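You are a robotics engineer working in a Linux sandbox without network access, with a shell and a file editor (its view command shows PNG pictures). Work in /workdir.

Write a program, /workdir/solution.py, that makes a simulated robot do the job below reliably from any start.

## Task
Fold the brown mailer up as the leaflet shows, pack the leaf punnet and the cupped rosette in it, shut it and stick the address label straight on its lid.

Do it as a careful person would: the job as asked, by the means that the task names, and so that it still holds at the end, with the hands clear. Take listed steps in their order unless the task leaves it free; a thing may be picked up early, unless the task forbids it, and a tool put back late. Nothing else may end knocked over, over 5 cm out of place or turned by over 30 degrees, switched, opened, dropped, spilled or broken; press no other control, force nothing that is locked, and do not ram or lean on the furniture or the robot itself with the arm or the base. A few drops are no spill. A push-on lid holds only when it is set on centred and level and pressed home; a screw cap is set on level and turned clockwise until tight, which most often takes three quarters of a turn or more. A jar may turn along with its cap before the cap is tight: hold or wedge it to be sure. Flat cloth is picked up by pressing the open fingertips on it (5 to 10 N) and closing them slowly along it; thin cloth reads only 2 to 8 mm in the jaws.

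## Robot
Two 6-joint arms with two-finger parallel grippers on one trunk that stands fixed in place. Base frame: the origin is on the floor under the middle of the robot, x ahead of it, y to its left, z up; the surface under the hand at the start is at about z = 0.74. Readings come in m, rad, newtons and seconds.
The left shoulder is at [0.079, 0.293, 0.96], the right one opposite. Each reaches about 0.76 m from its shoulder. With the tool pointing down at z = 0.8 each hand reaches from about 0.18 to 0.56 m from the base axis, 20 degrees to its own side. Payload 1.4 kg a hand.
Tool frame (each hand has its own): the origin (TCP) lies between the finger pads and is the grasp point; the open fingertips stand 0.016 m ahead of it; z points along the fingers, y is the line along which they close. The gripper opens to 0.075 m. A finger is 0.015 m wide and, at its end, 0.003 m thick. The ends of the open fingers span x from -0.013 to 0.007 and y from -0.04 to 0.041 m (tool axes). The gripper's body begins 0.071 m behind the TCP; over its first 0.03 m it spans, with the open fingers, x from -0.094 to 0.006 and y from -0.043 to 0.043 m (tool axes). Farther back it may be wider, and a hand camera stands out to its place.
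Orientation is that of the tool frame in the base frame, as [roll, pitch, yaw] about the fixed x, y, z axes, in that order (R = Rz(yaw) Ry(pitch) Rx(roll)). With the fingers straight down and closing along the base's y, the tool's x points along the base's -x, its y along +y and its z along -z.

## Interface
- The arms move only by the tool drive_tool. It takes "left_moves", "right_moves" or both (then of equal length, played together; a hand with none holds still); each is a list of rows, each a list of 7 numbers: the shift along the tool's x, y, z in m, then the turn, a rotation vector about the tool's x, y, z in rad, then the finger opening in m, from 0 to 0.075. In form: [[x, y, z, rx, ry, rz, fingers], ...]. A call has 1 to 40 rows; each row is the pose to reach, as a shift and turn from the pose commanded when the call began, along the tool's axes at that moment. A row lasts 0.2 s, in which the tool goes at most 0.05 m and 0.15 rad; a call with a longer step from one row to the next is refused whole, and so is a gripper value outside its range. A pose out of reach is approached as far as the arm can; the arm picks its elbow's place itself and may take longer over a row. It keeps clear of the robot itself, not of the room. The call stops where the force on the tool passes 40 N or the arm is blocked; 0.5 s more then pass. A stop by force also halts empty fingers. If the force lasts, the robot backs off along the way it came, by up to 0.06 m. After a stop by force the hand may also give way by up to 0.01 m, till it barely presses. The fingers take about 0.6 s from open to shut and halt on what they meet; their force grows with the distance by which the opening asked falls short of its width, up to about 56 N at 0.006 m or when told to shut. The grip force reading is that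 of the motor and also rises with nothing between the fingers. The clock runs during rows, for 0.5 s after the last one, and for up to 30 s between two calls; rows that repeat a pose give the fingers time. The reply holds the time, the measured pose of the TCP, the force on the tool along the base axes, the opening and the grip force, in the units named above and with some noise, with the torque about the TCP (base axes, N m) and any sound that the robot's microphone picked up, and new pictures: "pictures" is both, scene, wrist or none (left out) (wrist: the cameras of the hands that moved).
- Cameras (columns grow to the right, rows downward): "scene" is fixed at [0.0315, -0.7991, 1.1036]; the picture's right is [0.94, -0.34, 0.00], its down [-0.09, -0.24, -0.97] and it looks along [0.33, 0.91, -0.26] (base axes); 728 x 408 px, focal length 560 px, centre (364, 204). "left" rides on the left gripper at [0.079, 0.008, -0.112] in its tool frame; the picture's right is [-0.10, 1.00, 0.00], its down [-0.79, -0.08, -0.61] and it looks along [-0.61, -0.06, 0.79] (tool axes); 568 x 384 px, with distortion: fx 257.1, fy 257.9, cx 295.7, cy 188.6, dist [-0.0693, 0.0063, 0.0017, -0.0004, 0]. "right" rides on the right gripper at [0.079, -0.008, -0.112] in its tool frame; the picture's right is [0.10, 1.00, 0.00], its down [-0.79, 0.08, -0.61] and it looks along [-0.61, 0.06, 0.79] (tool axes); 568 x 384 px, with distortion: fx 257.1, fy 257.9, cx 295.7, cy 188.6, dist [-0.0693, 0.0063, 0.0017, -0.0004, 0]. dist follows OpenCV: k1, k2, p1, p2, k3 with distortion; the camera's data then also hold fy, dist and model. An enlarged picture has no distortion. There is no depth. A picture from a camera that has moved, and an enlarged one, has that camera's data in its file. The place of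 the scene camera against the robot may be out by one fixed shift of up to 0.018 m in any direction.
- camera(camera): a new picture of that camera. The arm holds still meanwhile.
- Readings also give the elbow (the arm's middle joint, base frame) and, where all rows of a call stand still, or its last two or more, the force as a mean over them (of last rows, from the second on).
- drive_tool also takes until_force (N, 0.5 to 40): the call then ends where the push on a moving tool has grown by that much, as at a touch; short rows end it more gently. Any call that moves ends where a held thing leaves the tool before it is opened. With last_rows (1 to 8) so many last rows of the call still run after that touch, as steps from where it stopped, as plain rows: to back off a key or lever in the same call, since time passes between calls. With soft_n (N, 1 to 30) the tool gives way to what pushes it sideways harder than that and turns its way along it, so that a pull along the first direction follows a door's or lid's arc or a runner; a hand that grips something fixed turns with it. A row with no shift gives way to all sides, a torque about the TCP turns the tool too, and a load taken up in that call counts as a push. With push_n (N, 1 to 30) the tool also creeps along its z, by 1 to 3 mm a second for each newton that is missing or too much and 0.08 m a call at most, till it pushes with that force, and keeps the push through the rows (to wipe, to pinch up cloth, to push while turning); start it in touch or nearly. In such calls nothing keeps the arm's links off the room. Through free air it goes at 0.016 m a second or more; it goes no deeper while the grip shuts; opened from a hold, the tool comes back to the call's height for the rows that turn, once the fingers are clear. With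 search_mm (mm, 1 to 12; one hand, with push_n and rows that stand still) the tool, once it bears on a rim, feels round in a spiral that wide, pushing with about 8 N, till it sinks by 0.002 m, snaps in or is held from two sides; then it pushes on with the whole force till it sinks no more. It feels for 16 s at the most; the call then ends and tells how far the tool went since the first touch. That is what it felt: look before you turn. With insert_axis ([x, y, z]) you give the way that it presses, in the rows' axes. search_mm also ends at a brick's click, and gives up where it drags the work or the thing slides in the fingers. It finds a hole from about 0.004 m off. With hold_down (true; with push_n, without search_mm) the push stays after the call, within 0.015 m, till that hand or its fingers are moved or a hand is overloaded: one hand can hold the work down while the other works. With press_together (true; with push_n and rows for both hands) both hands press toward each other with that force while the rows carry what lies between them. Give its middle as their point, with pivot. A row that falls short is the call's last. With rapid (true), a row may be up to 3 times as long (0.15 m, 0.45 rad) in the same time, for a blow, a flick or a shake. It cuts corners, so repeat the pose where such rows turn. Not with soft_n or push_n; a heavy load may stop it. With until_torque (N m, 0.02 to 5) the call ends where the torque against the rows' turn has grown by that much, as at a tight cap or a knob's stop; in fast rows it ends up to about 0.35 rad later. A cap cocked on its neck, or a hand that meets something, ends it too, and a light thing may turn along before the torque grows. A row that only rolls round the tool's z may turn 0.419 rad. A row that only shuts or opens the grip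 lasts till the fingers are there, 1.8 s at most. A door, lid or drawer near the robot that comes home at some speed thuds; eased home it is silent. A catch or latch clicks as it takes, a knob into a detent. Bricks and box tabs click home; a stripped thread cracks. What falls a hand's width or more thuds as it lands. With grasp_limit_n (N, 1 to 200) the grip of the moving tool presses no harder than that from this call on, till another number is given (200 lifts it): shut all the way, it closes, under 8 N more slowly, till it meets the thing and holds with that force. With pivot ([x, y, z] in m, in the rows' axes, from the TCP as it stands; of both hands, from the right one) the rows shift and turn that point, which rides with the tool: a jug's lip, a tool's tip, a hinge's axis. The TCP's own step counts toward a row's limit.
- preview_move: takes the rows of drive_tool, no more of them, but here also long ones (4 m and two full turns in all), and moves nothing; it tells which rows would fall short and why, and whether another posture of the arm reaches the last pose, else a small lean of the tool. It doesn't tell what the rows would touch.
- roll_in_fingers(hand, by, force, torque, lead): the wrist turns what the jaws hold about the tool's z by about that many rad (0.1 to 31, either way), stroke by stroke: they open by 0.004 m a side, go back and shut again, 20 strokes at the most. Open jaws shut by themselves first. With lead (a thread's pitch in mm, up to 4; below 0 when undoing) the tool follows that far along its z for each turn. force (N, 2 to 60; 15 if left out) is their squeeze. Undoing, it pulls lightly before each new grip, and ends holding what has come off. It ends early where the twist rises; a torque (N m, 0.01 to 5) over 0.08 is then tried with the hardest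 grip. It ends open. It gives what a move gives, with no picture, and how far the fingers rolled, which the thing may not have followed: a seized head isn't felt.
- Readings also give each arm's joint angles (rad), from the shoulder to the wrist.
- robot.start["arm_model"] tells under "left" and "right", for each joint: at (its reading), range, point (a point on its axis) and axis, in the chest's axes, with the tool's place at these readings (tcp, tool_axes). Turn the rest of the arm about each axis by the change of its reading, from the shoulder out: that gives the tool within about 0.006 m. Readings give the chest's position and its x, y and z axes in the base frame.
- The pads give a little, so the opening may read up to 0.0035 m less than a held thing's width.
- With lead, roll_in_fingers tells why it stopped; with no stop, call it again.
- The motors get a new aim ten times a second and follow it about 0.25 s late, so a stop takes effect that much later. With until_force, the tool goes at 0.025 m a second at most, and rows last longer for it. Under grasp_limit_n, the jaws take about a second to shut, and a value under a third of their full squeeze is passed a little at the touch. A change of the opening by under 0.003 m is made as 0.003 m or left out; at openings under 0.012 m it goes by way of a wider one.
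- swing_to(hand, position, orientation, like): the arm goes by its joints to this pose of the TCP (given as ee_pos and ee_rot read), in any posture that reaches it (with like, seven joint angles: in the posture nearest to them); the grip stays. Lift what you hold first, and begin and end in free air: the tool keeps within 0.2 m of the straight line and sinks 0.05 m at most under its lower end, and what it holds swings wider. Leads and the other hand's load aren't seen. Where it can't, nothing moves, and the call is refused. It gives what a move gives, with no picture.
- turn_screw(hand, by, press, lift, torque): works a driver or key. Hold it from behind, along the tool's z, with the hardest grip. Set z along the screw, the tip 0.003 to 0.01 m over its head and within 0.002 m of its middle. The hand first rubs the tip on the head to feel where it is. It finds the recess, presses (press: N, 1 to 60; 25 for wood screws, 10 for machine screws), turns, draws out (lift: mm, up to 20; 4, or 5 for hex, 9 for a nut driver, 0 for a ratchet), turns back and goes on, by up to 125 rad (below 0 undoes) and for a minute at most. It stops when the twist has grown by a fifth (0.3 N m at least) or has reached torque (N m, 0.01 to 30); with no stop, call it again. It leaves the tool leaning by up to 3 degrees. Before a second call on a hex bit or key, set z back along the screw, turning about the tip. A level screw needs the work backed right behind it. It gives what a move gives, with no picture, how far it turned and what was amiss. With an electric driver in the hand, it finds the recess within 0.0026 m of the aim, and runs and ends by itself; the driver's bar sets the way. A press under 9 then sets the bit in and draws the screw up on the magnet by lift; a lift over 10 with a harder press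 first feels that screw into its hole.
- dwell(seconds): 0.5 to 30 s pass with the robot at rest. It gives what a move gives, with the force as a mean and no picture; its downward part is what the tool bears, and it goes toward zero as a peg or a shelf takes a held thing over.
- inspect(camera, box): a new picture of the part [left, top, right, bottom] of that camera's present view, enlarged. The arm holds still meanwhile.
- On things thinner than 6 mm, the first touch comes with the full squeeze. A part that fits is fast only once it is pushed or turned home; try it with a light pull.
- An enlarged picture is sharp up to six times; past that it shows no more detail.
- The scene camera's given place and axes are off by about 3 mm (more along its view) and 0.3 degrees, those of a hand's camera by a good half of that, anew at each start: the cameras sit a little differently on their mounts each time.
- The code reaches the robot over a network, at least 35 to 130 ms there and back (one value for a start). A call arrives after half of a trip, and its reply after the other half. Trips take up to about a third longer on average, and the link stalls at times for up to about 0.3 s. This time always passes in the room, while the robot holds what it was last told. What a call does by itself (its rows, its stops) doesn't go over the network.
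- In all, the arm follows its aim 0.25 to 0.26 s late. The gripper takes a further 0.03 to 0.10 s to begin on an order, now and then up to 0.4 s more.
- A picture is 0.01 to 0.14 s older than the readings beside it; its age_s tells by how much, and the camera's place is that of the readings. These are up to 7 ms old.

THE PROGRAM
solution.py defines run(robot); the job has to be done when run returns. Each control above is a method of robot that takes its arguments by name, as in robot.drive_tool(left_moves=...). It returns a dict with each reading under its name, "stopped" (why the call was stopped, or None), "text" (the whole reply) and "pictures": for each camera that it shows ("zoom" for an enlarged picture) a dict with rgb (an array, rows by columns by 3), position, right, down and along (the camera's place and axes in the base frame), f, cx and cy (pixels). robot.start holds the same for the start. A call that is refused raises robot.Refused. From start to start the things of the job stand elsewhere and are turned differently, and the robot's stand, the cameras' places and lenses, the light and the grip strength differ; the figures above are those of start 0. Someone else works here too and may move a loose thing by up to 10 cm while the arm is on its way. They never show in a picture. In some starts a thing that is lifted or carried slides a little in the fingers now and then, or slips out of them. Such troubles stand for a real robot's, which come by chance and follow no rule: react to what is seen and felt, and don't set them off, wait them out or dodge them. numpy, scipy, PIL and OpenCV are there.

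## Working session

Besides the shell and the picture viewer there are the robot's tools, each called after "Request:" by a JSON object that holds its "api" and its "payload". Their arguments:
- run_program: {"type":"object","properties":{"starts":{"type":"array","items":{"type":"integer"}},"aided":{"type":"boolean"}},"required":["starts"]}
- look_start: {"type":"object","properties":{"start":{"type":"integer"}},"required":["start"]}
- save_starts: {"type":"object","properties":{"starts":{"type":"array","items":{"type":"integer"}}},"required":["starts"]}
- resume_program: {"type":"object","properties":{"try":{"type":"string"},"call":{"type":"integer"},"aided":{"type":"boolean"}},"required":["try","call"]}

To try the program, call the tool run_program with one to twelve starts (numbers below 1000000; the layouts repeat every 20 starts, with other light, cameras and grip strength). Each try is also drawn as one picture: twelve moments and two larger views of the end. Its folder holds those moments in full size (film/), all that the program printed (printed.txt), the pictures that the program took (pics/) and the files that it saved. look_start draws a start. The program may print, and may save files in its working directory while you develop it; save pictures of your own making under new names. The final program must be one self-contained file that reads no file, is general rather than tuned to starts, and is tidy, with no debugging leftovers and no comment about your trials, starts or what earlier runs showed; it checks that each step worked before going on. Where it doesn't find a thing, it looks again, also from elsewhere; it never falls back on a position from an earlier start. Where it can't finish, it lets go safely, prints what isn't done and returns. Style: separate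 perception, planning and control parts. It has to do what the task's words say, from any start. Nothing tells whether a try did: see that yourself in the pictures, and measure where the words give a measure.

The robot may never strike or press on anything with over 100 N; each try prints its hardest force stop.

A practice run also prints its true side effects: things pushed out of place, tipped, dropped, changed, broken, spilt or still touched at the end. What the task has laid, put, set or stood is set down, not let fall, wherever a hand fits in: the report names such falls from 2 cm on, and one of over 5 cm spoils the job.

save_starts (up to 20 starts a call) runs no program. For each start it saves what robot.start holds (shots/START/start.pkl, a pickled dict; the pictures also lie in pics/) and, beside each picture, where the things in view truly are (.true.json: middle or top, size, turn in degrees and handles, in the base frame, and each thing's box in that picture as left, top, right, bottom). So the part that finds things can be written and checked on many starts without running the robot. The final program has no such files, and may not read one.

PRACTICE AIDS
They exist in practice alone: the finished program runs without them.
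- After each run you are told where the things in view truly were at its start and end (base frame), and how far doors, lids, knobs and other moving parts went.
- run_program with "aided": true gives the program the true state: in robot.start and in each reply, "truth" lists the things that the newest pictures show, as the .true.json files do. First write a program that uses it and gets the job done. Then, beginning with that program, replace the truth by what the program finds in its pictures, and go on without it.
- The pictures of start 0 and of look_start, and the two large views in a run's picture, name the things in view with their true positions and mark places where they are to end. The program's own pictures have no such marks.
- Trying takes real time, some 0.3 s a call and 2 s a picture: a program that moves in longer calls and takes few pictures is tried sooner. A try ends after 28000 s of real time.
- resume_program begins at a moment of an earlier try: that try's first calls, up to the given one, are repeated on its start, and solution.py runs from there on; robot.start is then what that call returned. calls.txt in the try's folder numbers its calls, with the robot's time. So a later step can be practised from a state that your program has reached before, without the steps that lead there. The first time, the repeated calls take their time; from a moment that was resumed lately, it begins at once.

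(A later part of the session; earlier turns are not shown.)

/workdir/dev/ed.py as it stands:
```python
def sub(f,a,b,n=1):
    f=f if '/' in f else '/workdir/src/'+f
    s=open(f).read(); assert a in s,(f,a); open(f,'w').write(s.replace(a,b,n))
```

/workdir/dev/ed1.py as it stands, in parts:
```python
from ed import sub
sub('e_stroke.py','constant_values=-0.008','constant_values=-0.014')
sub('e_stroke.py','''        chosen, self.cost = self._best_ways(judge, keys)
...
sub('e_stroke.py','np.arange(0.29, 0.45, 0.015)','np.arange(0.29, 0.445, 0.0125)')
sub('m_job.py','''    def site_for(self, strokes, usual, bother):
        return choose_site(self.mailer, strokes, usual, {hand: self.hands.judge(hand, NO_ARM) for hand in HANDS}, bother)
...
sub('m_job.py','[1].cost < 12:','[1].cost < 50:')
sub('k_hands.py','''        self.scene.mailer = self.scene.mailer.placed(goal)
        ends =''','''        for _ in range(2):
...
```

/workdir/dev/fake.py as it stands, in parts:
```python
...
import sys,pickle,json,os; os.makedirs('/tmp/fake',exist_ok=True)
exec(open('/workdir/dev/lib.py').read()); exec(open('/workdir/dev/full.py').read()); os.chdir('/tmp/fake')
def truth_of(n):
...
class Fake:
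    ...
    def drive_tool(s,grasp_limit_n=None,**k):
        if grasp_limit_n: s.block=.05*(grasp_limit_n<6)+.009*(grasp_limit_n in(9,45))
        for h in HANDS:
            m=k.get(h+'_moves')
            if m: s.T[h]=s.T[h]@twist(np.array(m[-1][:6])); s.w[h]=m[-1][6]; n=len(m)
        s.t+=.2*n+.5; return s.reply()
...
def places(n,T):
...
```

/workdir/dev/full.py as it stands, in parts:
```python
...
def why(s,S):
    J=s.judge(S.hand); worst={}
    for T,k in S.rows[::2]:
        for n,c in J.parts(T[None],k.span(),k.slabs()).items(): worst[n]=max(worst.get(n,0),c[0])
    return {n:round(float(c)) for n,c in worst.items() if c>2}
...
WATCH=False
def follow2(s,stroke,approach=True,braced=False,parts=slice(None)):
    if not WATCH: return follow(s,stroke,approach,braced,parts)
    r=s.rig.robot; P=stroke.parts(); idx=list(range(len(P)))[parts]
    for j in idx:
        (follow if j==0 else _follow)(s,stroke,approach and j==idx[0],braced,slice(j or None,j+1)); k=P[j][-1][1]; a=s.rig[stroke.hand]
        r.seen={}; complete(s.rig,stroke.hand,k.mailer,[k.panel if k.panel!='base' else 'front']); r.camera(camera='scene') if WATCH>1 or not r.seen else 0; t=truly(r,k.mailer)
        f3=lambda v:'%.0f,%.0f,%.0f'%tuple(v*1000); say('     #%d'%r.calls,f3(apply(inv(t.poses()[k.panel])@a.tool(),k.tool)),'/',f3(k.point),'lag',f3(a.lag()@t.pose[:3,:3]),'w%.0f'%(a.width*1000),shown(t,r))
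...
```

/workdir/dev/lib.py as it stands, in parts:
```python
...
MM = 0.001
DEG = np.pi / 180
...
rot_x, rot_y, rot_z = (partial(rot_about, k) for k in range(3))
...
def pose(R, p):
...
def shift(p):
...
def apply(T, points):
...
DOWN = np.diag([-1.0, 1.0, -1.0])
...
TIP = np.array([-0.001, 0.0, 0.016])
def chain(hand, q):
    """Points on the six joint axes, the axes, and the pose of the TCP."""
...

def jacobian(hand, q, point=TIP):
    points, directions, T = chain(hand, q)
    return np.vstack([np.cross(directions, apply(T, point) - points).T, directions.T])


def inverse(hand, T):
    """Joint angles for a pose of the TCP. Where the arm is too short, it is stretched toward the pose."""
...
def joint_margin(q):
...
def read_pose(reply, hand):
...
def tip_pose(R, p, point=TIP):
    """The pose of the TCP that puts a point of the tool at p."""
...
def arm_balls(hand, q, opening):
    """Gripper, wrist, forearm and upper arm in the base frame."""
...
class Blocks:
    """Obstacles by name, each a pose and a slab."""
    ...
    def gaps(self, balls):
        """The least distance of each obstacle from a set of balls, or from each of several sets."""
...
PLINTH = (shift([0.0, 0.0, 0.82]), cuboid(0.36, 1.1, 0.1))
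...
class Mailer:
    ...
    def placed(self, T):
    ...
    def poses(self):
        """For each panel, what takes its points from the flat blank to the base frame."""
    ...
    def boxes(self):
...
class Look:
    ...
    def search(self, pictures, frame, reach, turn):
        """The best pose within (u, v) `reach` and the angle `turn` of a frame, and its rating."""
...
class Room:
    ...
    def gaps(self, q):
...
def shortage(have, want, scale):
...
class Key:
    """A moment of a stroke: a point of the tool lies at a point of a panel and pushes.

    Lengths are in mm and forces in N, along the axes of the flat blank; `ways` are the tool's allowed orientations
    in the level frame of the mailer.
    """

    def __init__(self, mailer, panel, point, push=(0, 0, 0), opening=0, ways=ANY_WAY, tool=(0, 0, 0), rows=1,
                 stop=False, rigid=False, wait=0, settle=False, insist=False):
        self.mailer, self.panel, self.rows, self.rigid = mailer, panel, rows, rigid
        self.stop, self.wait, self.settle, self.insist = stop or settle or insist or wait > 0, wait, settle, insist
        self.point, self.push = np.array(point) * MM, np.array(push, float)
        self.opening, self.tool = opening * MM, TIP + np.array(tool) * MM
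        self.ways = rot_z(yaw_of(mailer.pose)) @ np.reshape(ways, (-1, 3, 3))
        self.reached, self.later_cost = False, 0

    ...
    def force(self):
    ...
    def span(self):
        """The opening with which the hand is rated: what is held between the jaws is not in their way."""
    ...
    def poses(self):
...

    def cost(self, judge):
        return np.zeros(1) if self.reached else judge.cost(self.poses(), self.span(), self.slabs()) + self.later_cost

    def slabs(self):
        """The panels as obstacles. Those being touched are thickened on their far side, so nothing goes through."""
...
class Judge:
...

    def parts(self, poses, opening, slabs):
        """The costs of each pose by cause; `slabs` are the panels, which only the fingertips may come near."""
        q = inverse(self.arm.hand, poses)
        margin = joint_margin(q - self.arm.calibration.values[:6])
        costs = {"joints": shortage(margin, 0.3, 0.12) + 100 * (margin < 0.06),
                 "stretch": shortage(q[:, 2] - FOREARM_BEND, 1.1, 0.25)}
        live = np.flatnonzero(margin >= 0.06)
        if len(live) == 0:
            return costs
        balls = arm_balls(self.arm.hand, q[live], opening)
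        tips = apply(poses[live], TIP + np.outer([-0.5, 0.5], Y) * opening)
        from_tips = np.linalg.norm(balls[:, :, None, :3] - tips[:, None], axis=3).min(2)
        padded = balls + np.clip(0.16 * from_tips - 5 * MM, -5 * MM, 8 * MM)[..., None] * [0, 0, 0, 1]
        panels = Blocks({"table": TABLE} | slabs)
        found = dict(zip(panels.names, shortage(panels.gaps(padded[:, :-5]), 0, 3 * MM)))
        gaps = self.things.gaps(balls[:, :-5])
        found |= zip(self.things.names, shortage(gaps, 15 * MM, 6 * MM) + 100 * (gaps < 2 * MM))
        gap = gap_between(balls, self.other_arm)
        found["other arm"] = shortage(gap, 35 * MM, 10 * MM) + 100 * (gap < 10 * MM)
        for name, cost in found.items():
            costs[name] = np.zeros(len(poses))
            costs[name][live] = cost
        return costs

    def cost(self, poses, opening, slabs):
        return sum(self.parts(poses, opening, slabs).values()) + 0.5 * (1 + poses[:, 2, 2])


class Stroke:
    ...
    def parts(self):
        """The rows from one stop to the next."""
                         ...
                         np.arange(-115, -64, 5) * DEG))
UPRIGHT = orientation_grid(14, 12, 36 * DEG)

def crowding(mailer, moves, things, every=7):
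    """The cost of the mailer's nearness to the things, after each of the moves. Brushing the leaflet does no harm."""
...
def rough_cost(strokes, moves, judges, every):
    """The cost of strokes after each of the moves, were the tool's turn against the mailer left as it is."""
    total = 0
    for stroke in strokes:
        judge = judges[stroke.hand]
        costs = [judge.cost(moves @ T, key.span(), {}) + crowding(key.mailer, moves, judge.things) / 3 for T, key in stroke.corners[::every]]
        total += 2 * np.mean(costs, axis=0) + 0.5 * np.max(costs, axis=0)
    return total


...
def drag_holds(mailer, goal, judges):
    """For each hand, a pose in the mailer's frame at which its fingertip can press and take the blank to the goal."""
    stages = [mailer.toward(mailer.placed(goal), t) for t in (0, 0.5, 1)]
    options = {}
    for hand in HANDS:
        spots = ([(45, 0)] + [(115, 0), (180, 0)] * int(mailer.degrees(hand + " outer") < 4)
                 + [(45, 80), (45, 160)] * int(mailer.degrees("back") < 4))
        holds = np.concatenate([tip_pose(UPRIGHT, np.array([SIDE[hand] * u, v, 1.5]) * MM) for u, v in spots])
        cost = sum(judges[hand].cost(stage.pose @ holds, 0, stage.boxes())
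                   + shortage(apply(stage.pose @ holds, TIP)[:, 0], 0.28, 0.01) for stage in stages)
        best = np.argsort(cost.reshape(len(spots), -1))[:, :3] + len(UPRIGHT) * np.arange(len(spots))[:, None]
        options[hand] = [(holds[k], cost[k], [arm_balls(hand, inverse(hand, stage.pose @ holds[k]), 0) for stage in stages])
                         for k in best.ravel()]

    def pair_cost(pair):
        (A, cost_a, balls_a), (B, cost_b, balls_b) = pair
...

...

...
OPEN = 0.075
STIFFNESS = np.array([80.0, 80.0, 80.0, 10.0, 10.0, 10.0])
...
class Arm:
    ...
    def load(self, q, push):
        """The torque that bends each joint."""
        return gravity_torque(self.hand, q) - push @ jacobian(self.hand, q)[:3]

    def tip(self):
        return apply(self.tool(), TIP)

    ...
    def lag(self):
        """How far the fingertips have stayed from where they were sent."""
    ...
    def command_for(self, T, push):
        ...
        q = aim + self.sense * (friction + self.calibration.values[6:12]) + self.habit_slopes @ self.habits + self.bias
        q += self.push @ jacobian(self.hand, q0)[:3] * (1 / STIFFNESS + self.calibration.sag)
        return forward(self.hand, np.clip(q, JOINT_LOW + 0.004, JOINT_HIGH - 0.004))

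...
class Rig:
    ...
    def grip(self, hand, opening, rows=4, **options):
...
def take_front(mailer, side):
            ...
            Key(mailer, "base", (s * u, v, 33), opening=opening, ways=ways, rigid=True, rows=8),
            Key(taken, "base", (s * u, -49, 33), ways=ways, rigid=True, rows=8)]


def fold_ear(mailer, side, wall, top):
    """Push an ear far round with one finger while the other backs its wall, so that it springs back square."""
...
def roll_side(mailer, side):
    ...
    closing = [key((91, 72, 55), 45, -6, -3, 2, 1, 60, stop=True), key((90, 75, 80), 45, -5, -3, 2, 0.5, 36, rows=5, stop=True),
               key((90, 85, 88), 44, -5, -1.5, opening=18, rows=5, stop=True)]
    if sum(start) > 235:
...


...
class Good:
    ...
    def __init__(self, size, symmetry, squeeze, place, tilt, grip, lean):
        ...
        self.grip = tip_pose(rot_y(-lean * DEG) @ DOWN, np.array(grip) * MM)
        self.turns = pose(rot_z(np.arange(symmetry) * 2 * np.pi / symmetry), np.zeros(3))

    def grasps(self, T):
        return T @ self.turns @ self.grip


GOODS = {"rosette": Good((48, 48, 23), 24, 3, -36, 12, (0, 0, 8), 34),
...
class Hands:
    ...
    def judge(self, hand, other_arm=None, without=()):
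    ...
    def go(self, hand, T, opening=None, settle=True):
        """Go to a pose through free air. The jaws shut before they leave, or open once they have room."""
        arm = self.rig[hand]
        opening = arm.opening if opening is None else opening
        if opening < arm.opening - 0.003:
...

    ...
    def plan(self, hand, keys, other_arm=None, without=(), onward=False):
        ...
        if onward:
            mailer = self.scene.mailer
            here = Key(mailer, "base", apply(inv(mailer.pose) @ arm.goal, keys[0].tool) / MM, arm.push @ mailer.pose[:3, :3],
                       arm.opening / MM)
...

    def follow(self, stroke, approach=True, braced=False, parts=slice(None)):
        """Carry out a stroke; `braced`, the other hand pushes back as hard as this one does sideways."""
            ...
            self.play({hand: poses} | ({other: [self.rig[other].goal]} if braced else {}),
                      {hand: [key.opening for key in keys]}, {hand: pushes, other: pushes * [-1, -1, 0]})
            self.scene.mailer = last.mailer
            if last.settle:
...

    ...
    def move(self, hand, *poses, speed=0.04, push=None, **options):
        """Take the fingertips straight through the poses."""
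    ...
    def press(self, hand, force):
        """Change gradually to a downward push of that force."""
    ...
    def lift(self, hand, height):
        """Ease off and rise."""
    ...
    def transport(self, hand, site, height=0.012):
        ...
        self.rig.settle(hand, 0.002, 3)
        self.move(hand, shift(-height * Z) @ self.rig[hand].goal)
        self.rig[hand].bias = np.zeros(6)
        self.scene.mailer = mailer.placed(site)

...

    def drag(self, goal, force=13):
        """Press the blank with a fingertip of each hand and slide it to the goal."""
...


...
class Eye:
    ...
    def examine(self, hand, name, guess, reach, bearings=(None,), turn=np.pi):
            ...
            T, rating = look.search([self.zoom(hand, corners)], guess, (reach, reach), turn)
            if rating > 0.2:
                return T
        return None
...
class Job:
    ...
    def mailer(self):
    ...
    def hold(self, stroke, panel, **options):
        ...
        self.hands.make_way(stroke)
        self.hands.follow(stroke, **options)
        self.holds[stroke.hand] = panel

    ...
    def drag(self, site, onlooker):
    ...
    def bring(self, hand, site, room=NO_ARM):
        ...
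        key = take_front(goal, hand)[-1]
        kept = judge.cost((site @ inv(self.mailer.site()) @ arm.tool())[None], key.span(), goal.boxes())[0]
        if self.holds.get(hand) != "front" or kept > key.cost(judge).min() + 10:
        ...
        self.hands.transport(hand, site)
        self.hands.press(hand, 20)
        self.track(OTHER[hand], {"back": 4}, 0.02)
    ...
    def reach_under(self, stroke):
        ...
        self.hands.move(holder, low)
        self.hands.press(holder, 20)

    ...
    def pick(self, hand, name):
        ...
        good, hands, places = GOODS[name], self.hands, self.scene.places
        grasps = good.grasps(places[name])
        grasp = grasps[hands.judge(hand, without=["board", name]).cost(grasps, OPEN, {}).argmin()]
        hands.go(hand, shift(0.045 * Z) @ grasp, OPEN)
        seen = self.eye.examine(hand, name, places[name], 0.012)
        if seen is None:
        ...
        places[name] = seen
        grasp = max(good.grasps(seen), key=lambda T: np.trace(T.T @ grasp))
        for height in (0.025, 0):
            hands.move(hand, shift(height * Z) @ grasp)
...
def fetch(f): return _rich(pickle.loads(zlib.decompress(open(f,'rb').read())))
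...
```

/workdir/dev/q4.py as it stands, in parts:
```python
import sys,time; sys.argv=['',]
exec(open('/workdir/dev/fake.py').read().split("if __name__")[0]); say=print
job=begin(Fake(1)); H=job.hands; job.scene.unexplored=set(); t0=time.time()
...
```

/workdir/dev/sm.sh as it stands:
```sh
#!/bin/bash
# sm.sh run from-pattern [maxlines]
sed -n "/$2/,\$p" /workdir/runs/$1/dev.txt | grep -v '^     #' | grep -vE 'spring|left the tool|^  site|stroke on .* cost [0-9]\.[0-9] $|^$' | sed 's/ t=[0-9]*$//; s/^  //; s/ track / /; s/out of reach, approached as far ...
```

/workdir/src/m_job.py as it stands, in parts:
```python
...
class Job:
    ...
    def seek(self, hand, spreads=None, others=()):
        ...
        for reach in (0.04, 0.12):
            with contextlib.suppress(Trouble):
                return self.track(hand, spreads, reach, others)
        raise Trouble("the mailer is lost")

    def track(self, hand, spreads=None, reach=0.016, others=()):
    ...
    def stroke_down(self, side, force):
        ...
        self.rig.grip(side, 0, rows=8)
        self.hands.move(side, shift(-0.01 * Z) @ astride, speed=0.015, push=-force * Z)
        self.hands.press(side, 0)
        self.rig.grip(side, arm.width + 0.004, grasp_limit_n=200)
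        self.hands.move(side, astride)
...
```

```bash
cd /workdir/dev; python3 - <<'E'
from ed import sub
sub('a_geom.py','''def jacobian(hand, q, point=TIP):
    points, directions, T = chain(hand, q)
    return np.vstack([np.cross(directions, apply(T, point) - points).T, directions.T])
''','''def push_torque(hand, q, push):
    """The torque that each joint gives for a push of the fingertips."""
    points, directions, T = chain(hand, q)
    return np.cross(directions, apply(T, TIP)[..., None, :] - points) @ push
''')
sub('f_ctl.py','push @ jacobian(self.hand, q)[:3]','push_torque(self.hand, q, push)')
sub('f_ctl.py','''        q += self.push @ jacobian(self.hand, q0)[:3] * (1 / STIFFNESS + self.calibration.sag)
''','''        q += self.lead(q0, self.push)
''')
sub('f_ctl.py','''    def tip(self):''','''    def lead(self, q, push):
        """How far the commands must lie beyond the joints for a push."""
        return push_torque(self.hand, q, push) * (1 / STIFFNESS + self.calibration.sag)

    def tip(self):''')
sub('e_stroke.py','''    in the level frame of the mailer.
    """''','''    in the level frame of the mailer, and `later_push` is a downward push that is to follow at this pose.
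    """''')
sub('e_stroke.py','settle=False, insist=False):','settle=False, insist=False, later_push=0):')
sub('e_stroke.py','self.reached, self.later_cost = False, 0','self.reached, self.later_cost, self.later_push = False, 0, later_push')
sub('e_stroke.py','''    def cost(self, judge):
        return np.zeros(1) if self.reached else judge.cost(self.poses(), self.span(), self.slabs()) + self.later_cost
''','''    def strain(self):
        return self.force() - self.later_push * Z

    def cost(self, judge):
        return np.zeros(1) if self.reached else judge.cost(self.poses(), self.span(), self.slabs(), self.strain()) + self.later_cost
''')
sub('e_stroke.py','''    def parts(self, poses, opening, slabs):
        """The costs of each pose by cause; `slabs` are the panels, which only the fingertips may come near."""
        q = inverse(self.arm.hand, poses)
        margin = joint_margin(q - self.arm.calibration.values[:6])
''','''    def parts(self, poses, opening, slabs, push=(0, 0, 0)):
        """The costs of each pose by cause; `slabs` are the panels, which only the fingertips may come near.

        The command for a push lies well beyond the pose, and has to keep off the robot's plinth too.
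        """
        q = inverse(self.arm.hand, poses)
        readings = q - self.arm.calibration.values[:6]
        margin = joint_margin(readings)
''')
sub('e_stroke.py','''        for name, cost in found.items():''','''        if np.linalg.norm(push) > 5:
            commanded = arm_balls(self.arm.hand, readings[live] + self.arm.lead(q[live], push), opening)
            gap = Blocks({"plinth": PLINTH}).gaps(commanded[:, :-5])[0]
            found["command"] = shortage(gap, 16 * MM, 4 * MM) + 100 * (gap < 4 * MM)
        for name, cost in found.items():''')
sub('e_stroke.py','''    def cost(self, poses, opening, slabs):
        return sum(self.parts(poses, opening, slabs).values())''','''    def cost(self, poses, opening, slabs, push=(0, 0, 0)):
        return sum(self.parts(poses, opening, slabs, push).values())''')
sub('e_stroke.py','''        costs = [judge.cost(moves @ T, key.span(), {}) + crowding(key.mailer, moves, judge.things) / 3 for T, key in stroke.corners[::every]]''','''        costs = [judge.cost(moves @ T, key.span(), {}, key.strain()) + crowding(key.mailer, moves, judge.things) / 3
                 for T, key in stroke.corners[::-every]]''')
sub('e_stroke.py','judges[hand].cost(stage.pose @ holds, 0, stage.boxes())','judges[hand].cost(stage.pose @ holds, 0, stage.boxes(), -DRAG_FORCE * Z)')
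sub('e_stroke.py','UPRIGHT = ','DRAG_FORCE, HOLD_FORCE = 13, 20\nUPRIGHT = ')
sub('k_hands.py','def drag(self, goal, force=13):','def drag(self, goal, force=DRAG_FORCE):')
sub('g_folds.py','ways=ways, rigid=True, rows=8)]\n\n\ndef fold_ear','ways=ways, rigid=True, rows=8, later_push=HOLD_FORCE)]\n\n\ndef fold_ear')
sub('g_folds.py','opening=18, rows=5, stop=True)]','opening=18, rows=5, stop=True, later_push=26)]')
sub('m_job.py','self.hands.press(hand, 20)','self.hands.press(hand, HOLD_FORCE)')
sub('m_job.py','self.hands.press(holder, 20)','self.hands.press(holder, HOLD_FORCE)')
sub('m_job.py','key.span(), goal.boxes())[0]','key.span(), goal.boxes(), key.strain())[0]')
# pinch by force
sub('k_hands.py','braced=False, parts=slice(None)):','braced=False, parts=slice(None), **options):')
sub('k_hands.py','other: pushes * [-1, -1, 0]})\n            self.scene','other: pushes * [-1, -1, 0]}, **options)\n            self.scene')
sub('m_job.py','self.hands.follow(stroke, **options)\n        self.holds','self.hands.follow(stroke, grasp_limit_n=50, **options)\n        self.holds')
sub('m_job.py','''        arm = self.rig[hand]
        self.scene.mailer = self.mailer.placed(shift(arm.lag() * [1, 1, 0])''','''        self.rig.grip(hand, 0, rows=5)
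        arm = self.rig[hand]
        self.scene.mailer = self.mailer.placed(shift(arm.lag() * [1, 1, 0])''')
sub('k_hands.py','''        mailer = self.scene.mailer
        self.lift(hand, height)''','''        arm, mailer = self.rig[hand], self.scene.mailer
        arm.goal = shift(arm.lag() * Z) @ arm.goal
        self.lift(hand, height)''')
sub('k_hands.py','''shift(-height * Z) @ self.rig[hand].goal)
        self.rig[hand].bias''','''shift(-height * Z) @ arm.goal)
        arm.bias''')
# last look
sub('h_goods.py','''        self.turns =''','''        self.poise = tip_pose(rot_y(5 * DEG) @ DOWN, 0.05 * Z)
        self.turns =''')
sub('h_goods.py','''
    def grasps(self, T):
        return T @ self.turns @ self.grip
''','')
sub('m_job.py','''        grasps = good.grasps(places[name])
        grasp = grasps[hands.judge(hand, without=["board", name]).cost(grasps, OPEN, {}).argmin()]
        hands.go(hand, shift(0.045 * Z) @ grasp, OPEN)
''','''        frames, judge = places[name] @ good.turns, hands.judge(hand, without=["board", name])
        frame = frames[sum(judge.cost(frames @ T, OPEN, {}) for T in (good.poise, good.grip)).argmin()]
        hands.go(hand, frame @ good.poise, OPEN)
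''')
sub('m_job.py','''        grasp = max(good.grasps(seen), key=lambda T: np.trace(T.T @ grasp))
        for height in (0.025, 0):''','''        grasp = max(seen @ good.turns, key=lambda T: np.trace(T.T @ frame)) @ good.grip
        for height in (0.035, 0):''')
sub('l_eye.py','if rating > 0.2:\n                return T','if rating > 0.17:\n                return T')
sub('/workdir/dev/full.py','J.parts(T[None],k.span(),k.slabs())','J.parts(T[None],k.span(),k.slabs(),k.strain())')
sub('/workdir/dev/full.py','braced=False,parts=slice(None)):\n    if not WATCH: return follow(s,stroke,approach,braced,parts)','braced=False,parts=slice(None),**o):\n    if not WATCH: return follow(s,stroke,approach,braced,parts=parts,**o)')
sub('/workdir/dev/full.py','braced,slice(j or None,j+1));','braced,parts=slice(j or None,j+1),**o);')
sub('/workdir/dev/fake.py',"s.block=.05*(grasp_limit_n<6)+.009*(grasp_limit_n in(9,45))","s.block=.05*(grasp_limit_n<6)+.009*(grasp_limit_n in(9,45))")
E
grep -n jacobian ../src/*.py; python3 build.py; cat > q13.py <<'E'
exec(open('lib.py').read()); import glob
for run,call,h,F in(('109_start5',69,'right',7),('109_start2',244,'left',6),('109_start4',255,'left',8),('109_start6',287,'left',6),('109_start9',364,'left',12),('109_start12',224,'left',16)):
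    t=open(f'/workdir/runs/{run}/log.txt').read(); m=re.search(r'^#%d (.*?)(?=^#\d+ |\Z)'%call,t,re.S|re.M); d=dict(l.split(': ',1) for l in m[1].split('\n')[1:] if ': ' in l); r={k:eval(v) for k,v in d.items() if re.search('_ee_|grip_width',k)}
    a=fetch(sorted(glob.glob(f'../runs/{run}/ck_*'))[0])[1][0][h]; q=inverse(h,read_pose(r,h))
    print(run,d[h+'_contact_force'],['%d:%.0f'%(f,1000*Blocks({'p':PLINTH}).gaps(arm_balls(h,q+a.lead(q,-f*Z),r[h+'_grip_width'])[:-5])[0]) for f in(0,5,10,14,18,22)])
E
python3 q13.py
```

```text
109_start5 [-0.2, 0.5, 18.9] ['0:9', '5:3', '10:-5', '14:-12', '18:-19', '22:-25']
109_start2 [-0.3, 0.7, 11.8] ['0:14', '5:-1', '10:-16', '14:-28', '18:-39', '22:-50']
109_start4 [0.3, 0.9, 27.4] ['0:22', '5:13', '10:4', '14:-3', '18:-10', '22:-17']
109_start6 [1.7, -1.9, 14.0] ['0:14', '5:3', '10:-9', '14:-18', '18:-26', '22:-35']
109_start9 [0.0, -0.1, 20.5] ['0:35', '5:22', '10:9', '14:-2', '18:-12', '22:-22']
109_start12 [-2.3, 1.5, 23.7] ['0:23', '5:12', '10:2', '14:-7', '18:-15', '22:-23']
```

```bash
cd /workdir/dev; python3 - <<'E'
from ed import sub
sub('e_stroke.py','shortage(gap, 16 * MM, 4 * MM) + 100 * (gap < 4 * MM)','shortage(gap, 8 * MM, 5 * MM) + 100 * (gap < -12 * MM)')
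sub('g_folds.py','later_push=26','later_push=20')
sub('m_job.py','''        self.hands.move(side, shift(-0.01 * Z) @ astride, speed=0.015, push=-force * Z)
        self.hands.press(side, 0)
''','''        with contextlib.suppress(Trouble):
            self.hands.move(side, shift(-0.01 * Z) @ astride, speed=0.015, push=-force * Z)
        self.hands.press(side, 0)
''')
E
python3 build.py; ./sm.sh 109_start7 'fold_sides' 14 120; ./sm.sh 109_start11 'roll left' 8 130; ./sm.sh 109_start13 'roll right' 6 130; python3 lg.py 109_start10 321 327 | cut -c1-100
```

```text
#183 fold_sides 
#186 set_ear right back
#186 bring left (340 -80 -80)
#201 r2 s=0.46 F=89 B=82 L=6 lbe=-7 rbe?-7 (344 -81 0 -79.8) | 0.4 0.8 -0.7 0.0°   
#201 right stroke on right back ear cost 12.4 {'right wing': 7}
#214 r2 s=0.46 F=89 B=84 L=5 lbe=-7 rbe?95 (345 -81 0 -79.1) | -0.2 0.3 -0.1 0.1°   
#214 set_ear right front
#228 r3 s=0.50 F=89 B=84 L=5 lbe=-7 rbe=94 (346 -81 0 -79.1) | 0.1 0.9 -0.8 0.0°   
#228 set_ear right front
#240 r3 s=0.50 F=88 B=84 L=5 lbe=-7 rbe=94 (346 -81 0 -79.0) | -0.0 0.7 -0.8 -0.1°   
#240 set_ear right front
#252 r3 s=0.50 F=88 B=83 L=5 lbe=-7 rbe=94 (347 -82 0 -79.0) | 0.1 0.8 -0.9 -0.0°   
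#252 set_ear right front
#264 r3 s=0.50 F=88 B=83 L=5 lbe=-7 rbe=94 (347 -82 0 -79.1) | 0.1 0.7 -0.8 0.0°   
#204 roll left
#204 bring right (415 120 -70)
#221 l5 s=0.05 F=93 B=74 lfe=95 lbe=96 rbe=-12 (361 79 -0 -94.4) | -30.9 70.8 0.1 22.6° F-3 B+21 the mailer is not where it was ex
TROUBLE the mailer is not where it was expected
#239 l5 s=0.10 F=49 B=84 lfe=95 lbe=95 rbe?-12 (413 8 48 -110.4) tilt u-0 v53 | -120.7 40.4 -22.9 21.7° lt-23 lo+9 ro+3 the mailer
#248 l5 s=0.12 F=49 B=84 lfe=95 lbe=95 rbe?-11 (413 8 48 -110.4) tilt u-0 v53 | -135.5 15.3 -79.5 15.0° the mailer is not where it
TROUBLE the mailer is lost
#248 end real 1548
#220 roll right
flat w2.0 moved 0.0 calls 1
TROUBLE the wall is not flat between the jaws
#251 l5 s=0.52 F=49 B=84 lbe=-13 rfe=91 rbe=94 (402 82 0 -101.9) | 0.1 0.2 -0.4 -0.1°  
#251 roll right
#251 bring left (378 -0 -100)
321 {left: 5} | l 369,46,812 F -1,-1,-1 w2.2 g56.9
322 {right: 3} | r 344,-58,959 F 1,0,-1 w0.0 g40.1
323 {right: 40} | r 372,-237,787 F 2,0,-1 w0.0 g41.1
324 {right: 10} | r 351,-233,758 F -2,1,2 w0.0 g40.3
325 {right: 2} | r 356,-230,761 F -1,-1,2 w0.0 g40.0
326 {right: 2} | r 355,-227,760 F 1,-0,-2 w0.0 g40.5
327 {right: 5} | r 361,-220,760 F 1,-0,-1 w0.0 g0.0 stopped in row 5 (right hand): the force on the 
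```

```bash
cd /workdir/dev; python3 lg.py 109_start11 204 213 | cut -c1-100; cat > vw.py <<'E'
from lib import *
import sys
# vw.py run:call:index ... -> /tmp/a.png
ims=[]
for a in sys.argv[1:]:
    run,call,*idx=a.split(':'); pics=fetch(f'../runs/{run}/tr_{int(call):04d}.pkz')[0]
    ims+=[cv2.resize(pics[int(k)].rgb[...,::-1],(426,288),interpolation=cv2.INTER_AREA) for k in idx]
ims+=[ims[0]*0]*(-len(ims)%3); cv2.imwrite('/tmp/a.png',np.vstack([np.hstack(ims[k:k+3]) for k in range(0,len(ims),3)]))
E
python3 vw.py 109_start11:204:0 109_start11:221:1:0 109_start7:228:0:1 109_start6:460:1
```

```text
204 inspect {camera: scene, box: 4}
205 {left: 25} | l 318,364,1033 F -2,-1,-3 w38.3 g0.0
206 {right: 5} | r 270,-15,800 F -0,0,0 w2.8 g25.7
207 {right: 19} | r 330,16,819 F -12,-6,15 w8.0 g55.0
208 {right: 2} | r 331,17,818 F -15,-6,18 w8.4 g54.5
209 {right: 2} | r 331,17,818 F -11,-2,19 w8.4 g55.0
210 {right: 2} | r 330,16,818 F -13,-1,20 w8.4 g54.9
211 {right: 5} | r 328,17,814 F -13,-1,22 w8.8 g54.8
212 {right: 5} | r 313,14,794 F -6,6,33 w12.2 g54.6
213 {left: 14} | l 375,177,965 F 1,0,2 w38.3 g0.0
```

```bash
cd /workdir/dev; wc -l src/*.py; cat dry.sh; ls ../runs | tail -15
```

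```text
#!/bin/bash
# dry runs: prints only the bad lines
cd /workdir/dev
printf '%s\n' "$@" | xargs -P2 -I{} sh -c 'OMP_NUM_THREADS=1 OPENBLAS_NUM_THREADS=1 python3 fake.py {} > /tmp/fake{}.txt 2>&1'
for n in "$@"; do echo "== $n: $(grep -E '^done|^FAILED' /tmp/fake$n.txt) $(tail -1 /tmp/fake$n.txt)"; grep -E "TROUBLE|cost ([3-9][0-9]|[0-9]{3,})\." /tmp/fake$n.txt | cut -c1-150 | head -5; done
106_start3
107_start3
108_start3
109_start0
109_start1
109_start10
109_start11
109_start12
109_start13
109_start2
109_start4
109_start5
109_start6
109_start7
109_start9wc: 'src/*.py': No such file or directory
```

```bash
cd /workdir/dev; cat src/g_folds.py
```

```text
cat: src/g_folds.py: No such file or directory
```

```bash
cd /workdir; ls; wc -l src/*.py; (cd dev; nohup ./dry.sh 2 4 5 6 7 11 12 14 > /tmp/dry_all.txt 2>&1 &) ; cat src/g_folds.py
```

```text
dev
pics
runs
shots
solution.py
src
src_old14
src_old15
src_old3
start0
   185 src/a_geom.py
   120 src/b_body.py
    96 src/b_box.py
    44 src/b_scene.py
    90 src/c_cam.py
   197 src/d_flat.py
    95 src/d_things.py
   202 src/d_track.py
    65 src/e_plan.py
   261 src/e_stroke.py
   251 src/f_ctl.py
   222 src/g_folds.py
    32 src/h_goods.py
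   134 src/i_lid.py
    47 src/j_label.py
   174 src/k_hands.py
   195 src/l_eye.py
   551 src/m_job.py
  2961 total


# ======================================================================
# Planning: the folds. Each is a list of keys for the hand on the given side of the mailer.
# ======================================================================

SETTING_TIME, EAR_LEAST = 12, 85
WALLS = ("back", "front")


class Spring:
    """How far to fold a crease so that it stays at some angle: it keeps a share of what is beyond its elastic range."""

    ELASTIC, FARTHEST = 9, 160

    def __init__(self):
        self.shares, self.folds = [0.67], {}

    def top_for(self, name, rest):
        top, rested = self.folds.get(name, (self.ELASTIC, 0))
        return min(top + (rest - rested) / np.median(self.shares), self.FARTHEST)

    def note(self, name, top, rest):
        if 0.5 < rest / (top - self.ELASTIC) < 0.85:
            self.folds[name] = top, rest
            self.shares.append(rest / (top - self.ELASTIC))


def grasp_ways(mailer, panel, into, spread):
    """Orientations with the pads on a panel's faces, pointing about along `into` in the flat blank's axes."""
    tilt = rot_z(-yaw_of(mailer.pose)) @ mailer.poses()[panel][:3, :3]
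    z = unit(into)
    ways = tilt @ rot_z(np.arange(-spread, spread + 1, 6) * DEG) @ np.column_stack([np.cross(Z, z), Z, z])
    return np.concatenate([ways, ways @ rot_z(np.pi)])


ASTRIDE = (rot_x(np.arange(-24, 49, 3) * DEG)[:, None] @ rot_y(np.array([-6, 0, 6]) * DEG)
           @ rot_z(np.pi / 2) @ DOWN).reshape(-1, 3, 3)


BOTH_TIPS = (rot_z(np.arange(0, 360, 15) * DEG)[:, None] @ rot_y(np.arange(-45, 46, 9) * DEG) @ DOWN).reshape(-1, 3, 3)


def edge_way(side, trace, lean, bow):
    """The pads stand along the heading `trace` and lean across it; given for the right hand."""
    R = rot_z(trace * DEG) @ rot_x(lean * DEG) @ DOWN @ rot_y(-bow * DEG)
    return np.diag([SIDE[side], 1, 1]) @ R @ np.diag([1, SIDE[side], 1])


def hold_down(mailer, panel, u, v, opening):
    """Press a panel on the table with both fingertips."""
    def key(w, push=0, **options):
        return Key(mailer, panel, (u, v, w), (0, 0, -push), opening, BOTH_TIPS, **options)

    return [key(55), key(1.5, rows=10, rigid=True), key(1.5, 24, rows=4, rigid=True), key(1.5, 24, rigid=True)]


def scoop_back(mailer, side):
    """Raise the back of the flat blank: a pad pushes on the edge of the wing, lifts it by friction and slips under."""
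    s = SIDE[side]
    inward = heading(252 * DEG) * [s, 1, 1]

    def key(angle, way, pinch, lift, deep, rows, above=0, stop=True, **options):
        return Key(mailer.folded(back=angle), side + " wing", [92 * s, 194.5, above - 1.2] + deep * inward,
                   pinch * inward + lift * Z, 75, edge_way(side, *way), (-5.2, -s * 37.5, 0), rows, stop, **options)

    first = (182, 10, 0)
    keys = [key(0, first, 0, 0, -8, 1, 25), key(0, first, 0, 0, -8, 4, 5, settle=True), key(0, first, 0, -2, -8, 4),
            key(0, first, 6, -1, 0, 6, stop=False), key(0, first, 6, -1, 0, 2), key(8, first, 6, 1, 0, 7),
            key(8, (180, 12, 30), 6, 1, 0, 8), key(8, (148, 22, 30), 5, 1, 0, 8), key(16, (148, 22, 30), 3.5, 1.5, 0, 4),
            key(30, (148, 22, 30), 3, 1.5, 3, 6), key(50, (155, 22, 30), 2, 1, 10, 7),
            key(70, (160, 22, 30), 0.5, 1.2, 20, 8, wait=SETTING_TIME), key(50, (155, 22, 30), 0, 0, 10, 6, stop=False),
            key(24, (150, 22, 30), 0, 0, 0, 6, stop=False)]
    away = key(24, (150, 22, 30), 0, 0, -10, 6, 35)
    away.point[0] += s * 70 * MM
    return keys + [away]


def rocked(mailer):
    """The blank with its raised back pressed flat, so that its front stands off the table."""
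    angle = min(mailer.angles["back"] - 3 * DEG, 28 * DEG)
    return Mailer(mailer.pose @ PANELS["back"].fold(-angle), mailer.angles | {"back": angle})


def rock(mailer, side):
    """Rock the blank: one fingertip presses just behind the back crease, and the base comes up against the other."""
    s, blank, behind = SIDE[side], rocked(mailer), 14
    angle = blank.angles["back"]
    ahead = np.sqrt(77.5 ** 2 - (behind * np.sin(angle)) ** 2) - behind * np.cos(angle)
    way = edge_way(side, 180, np.arctan2(ahead * np.sin(angle), behind + ahead * np.cos(angle)) / DEG, 42)

    def key(w, push=0, **options):
        return Key(blank, "back", (45 * s, 49 + behind, w), (0, 0, -push), 75, way, (4, -s * 38.7, 0), **options)

    return [key(47), key(1.5, rows=10), key(1.5, 24, rows=4), key(1.5, 24)]


def sweep_front(mailer, side):
    """Fold the front wall of the rocked blank by its edge."""
    s, blank, start = SIDE[side], rocked(mailer), mailer.angles["front"] / DEG

    def key(angle, pinch, lift, opening, rows, point=(45, -112.9, -1.5), way=(180, -12, 20), up=22, **options):
        return Key(blank.folded(front=angle), "front", np.multiply(point, (s, 1, 1)), (0, pinch, lift), opening,
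                   edge_way(side, *way), (0, s * opening / 2, -up), rows, **options)

    top = partial(key, 100, 0, 3.5, 24, way=(180, -5, 25), up=18)
    return [key(start, 0, 0, 50, 1, (45, -140, 23)), key(start, 0, 0, 50, 5, (45, -124, -8), settle=True),
            key(start, 3, 1, 50, 5), key(start, 3, 2, 50, 2, stop=True), key(max(start, 30), 2.5, 3.5, 50, 6, stop=True),
            key(70, 0, 3.5, 36, 6), top(5), top(1, stop=True), key(70, 0, 1, 36, 5), key(30, 0, 0, 50, 6),
            key(30, 0, 0, 50, 6, (55, -165, 19))]


def push_back(mailer, side, top):
    """Fold the raised back wall to `top` and hold it there.

    At first the fingers' straight edge pushes on the lid's corner, as the wing would give way; then their tips move
    down to the wall itself.
    """
    s, start, lid = SIDE[side], mailer.degrees("back"), mailer.degrees("lid")
    ways = [rot_x(-lean * DEG) @ rot_y(s * bow * DEG) @ rot_z(np.pi / 2 + s * skew * DEG) @ DOWN
            for lean in range(-10, 31, 5) for bow in range(20, 41, 5) for skew in range(-20, 21, 10)]

    def corner(angle, u, v, deep, push=0, **options):
        bent = mailer.folded(back=angle, lid=max(lid, 9 * (push > 0)))
        return Key(bent, "lid", (s * u, v, 0), (-0.4 * s * push, -0.4 * push, push), 0, ways, (5, 0, -deep), **options)

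    def behind(angle, u, v, w, push=0, **options):
        return Key(mailer.folded(back=angle), "back", (s * u, v, w), (0, 0, push), **options)

    if start < 70:
        deep = min(20, 2.3 * start)
        keys = [corner(start, 95, 220, -25), corner(start, 92, 214, deep, settle=True), corner(start, 79, 207, deep, stop=True),
                *(corner(angle, 79, 203, 26, 1.5, rows=5, stop=True) for angle in (35, 50, 65, 80) if start + 8 < angle <= top)]
    else:
        keys = [behind(start, 130, 166, -30), behind(start, 80, 166, -14)]
    if top < 90:
        keys[-1].wait = SETTING_TIME
        return keys + [corner(28, 82, 207, 20), corner(28, 95, 220, 20), corner(28, 100, 220, -30)]
    stages = [(95, 76, 170, -4, 1.5), (112, 66, 135, -4, 2), (130, 55, 102, -3, 3)]
    return [*keys, *(behind(*stage, stop=True) for stage in stages), behind(top, 55, 98, -3, 4),
            behind(top, 55, 98, -3, 4, rows=2, wait=SETTING_TIME), *(behind(*stage[:4], stage[4] / 2) for stage in stages[::-1]),
            behind(84, 95, 160, -22), behind(84, 150, 160, -28)]


def take_front(mailer, side):
    """Pinch the front wall, which stands it upright."""
    s, angle = SIDE[side], min(mailer.angles["front"], np.pi / 2)
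    v = -49 - (64 * np.cos(angle) + 33 / np.tan(angle)) / 2
    ways = grasp_ways(mailer.folded(front=90), "front", Y, 48)
    ways = ways[ways[:, 0, 2] * s < -0.45]
    taken = Mailer(mailer.pose @ shift([0, (v + 49) * MM, 0]), mailer.angles).folded(front=90)
    u, opening = (38, 36) if mailer.angles[side + " outer"] > 1 else (48, 56)
    return [Key(mailer, "base", (s * (u + 20), v, 83), opening=opening, ways=ways),
            Key(mailer, "base", (s * u, v, 33), opening=opening, ways=ways, rigid=True, rows=8),
            Key(taken, "base", (s * u, -49, 33), ways=ways, rigid=True, rows=8, later_push=HOLD_FORCE)]


def fold_ear(mailer, side, wall, top):
    """Push an ear far round with one finger while the other backs its wall, so that it springs back square."""
    name, s, t = f"{side} {wall} ear", SIDE[side], 1 if wall == "back" else -1
    start = mailer.angles[name] / DEG
    ways = np.array([rot_z(s * t * skew * DEG) @ rot_y(s * by * DEG) @ rot_z((1 - s * t) * np.pi / 2) @ DOWN
                     for skew in range(-6, 31, 6) for by in range(6, 55, 3)])

    def key(angle, radius, height, opening, w=-2, push=0, **options):
        return Key(mailer.folded(**{name: angle}), name, (s * (80 + radius), t * (49 + height), w), (0, 0, push),
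                   opening, ways, (0, -s * opening / 2, 0), **options)

    sweep = [key(*stage, push=2) for stage in ((0, 37, 14, 38), (28, 39, 19, 38), (50, 38, 24, 38), (75, 35, 27, 39),
                                               (100, 31, 29, 36)) if stage[0] > start - 1]
    gap = 2 + 24 * np.sin(top * DEG)
    return [key(start, 62, 50, 38, -14), key(start, 37, 14, 38, -10), *sweep,
            key(125, 26, 29, 26, push=2, rows=3, stop=True), key(top, 24, 28, gap, push=2, rows=5),
            key(top, 24, 28, gap, push=2, rows=2, wait=SETTING_TIME), key(125, 26, 27, 26, push=1, rows=5),
            key(100, 28, 25, 34, -3), key(90, 30, 25, 38, -14), key(90, 30, 55, 38, -45)]


def side_key(mailer, side, angles, radius, v, w, push=0, drag=0, opening=0, **options):
    """A fingertip lies behind the inner wall; of open jaws it is the inner one."""
    s = SIDE[side]
    if opening:
        options |= {"ways": ASTRIDE, "tool": (0, s * opening / 2, 0)}
    folded = mailer.folded(**dict(zip(side_parts(side), angles)))
    return Key(folded, side + " inner", (s * (153.1 + radius), v, w), (s * drag, 0, push), opening, **options)


def roll_side(mailer, side):
    """Sweep the raised side flap up, roll it in over the ears and bring the jaws round it; or go on from where it is."""
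    key, start = partial(side_key, mailer, side), [mailer.degrees(name) for name in side_parts(side)]
    closing = [key((91, 72, 55), 45, -6, -3, 2, 1, 60, stop=True), key((90, 75, 80), 45, -5, -3, 2, 0.5, 36, rows=5, stop=True),
               key((90, 85, 88), 44, -5, -1.5, opening=18, rows=5, stop=True, later_push=20)]
    if sum(start) > 235:
        return [key(start, -20, -5, -14, opening=36), key(start, 40, -5, -14, opening=36), closing[-1]]
    if sum(start) > 100:
        return [key(start, 20, -8, -30, opening=66), key(start, 24, -8, -3, opening=66, settle=True), key(start, 24, -8, -1.5, 2, 1, 66, rows=3),
                key((91, start[1], start[2]), 30, -8, -1.5, 3, 2, 66, rows=8, stop=True), *closing]
    return [key((7, 0, 0), 78, -34, -11), key((7, 0, 0), 50, -34, -9, stop=True),
            key((35, 0, 0), 47, -20, -10, 1.5), key((60, 0, 0), 42, -12, -4, 1.5), key((91, 0, 0), 38, -8, -3, 2),
            key((91, 20, 0), 38, -8, -3, 3, opening=1), key((91, 30, 0), 39, -8, -3, 3, opening=66, rows=12, stop=True),
            key((91, 55, 10), 42, -8, -3, 3, 1, 66), key((91, 70, 25), 45, -8, -3, 3, 1, 66, stop=True), *closing]


def ear_works(mailer, side):
    """The strokes for those ears of a side that are not in yet."""
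    return [fold_ear(mailer, side, wall, 148) for wall in WALLS if mailer.degrees(f"{side} {wall} ear") < EAR_LEAST]


def roll_works(mailer, side):
    ears = [f"{side} {wall} ear" for wall in WALLS]
    return [roll_side(mailer.folded(**{ear: max(mailer.degrees(ear), 90) for ear in ears}), side)]


def press_ridge(mailer, side, force):
    """Leave the side wall and press its ridge home."""
    s = SIDE[side]

    def key(v, w, opening, push=0, **options):
        return Key(mailer, "base", (s * 80, v, w), (0, 0, -push), opening, ASTRIDE, **options)

    return [key(-5, 20, 30), key(-12, 80, 30, rows=6), key(-12, 80, 0, rows=4), key(-10, 65, 0, rows=4),
            key(-10, 65, 0, force, rows=4), key(-10, 65, 0, force, rows=3, stop=True), key(-10, 66, 0, rows=2),
            key(-25, 100, 0)]
```

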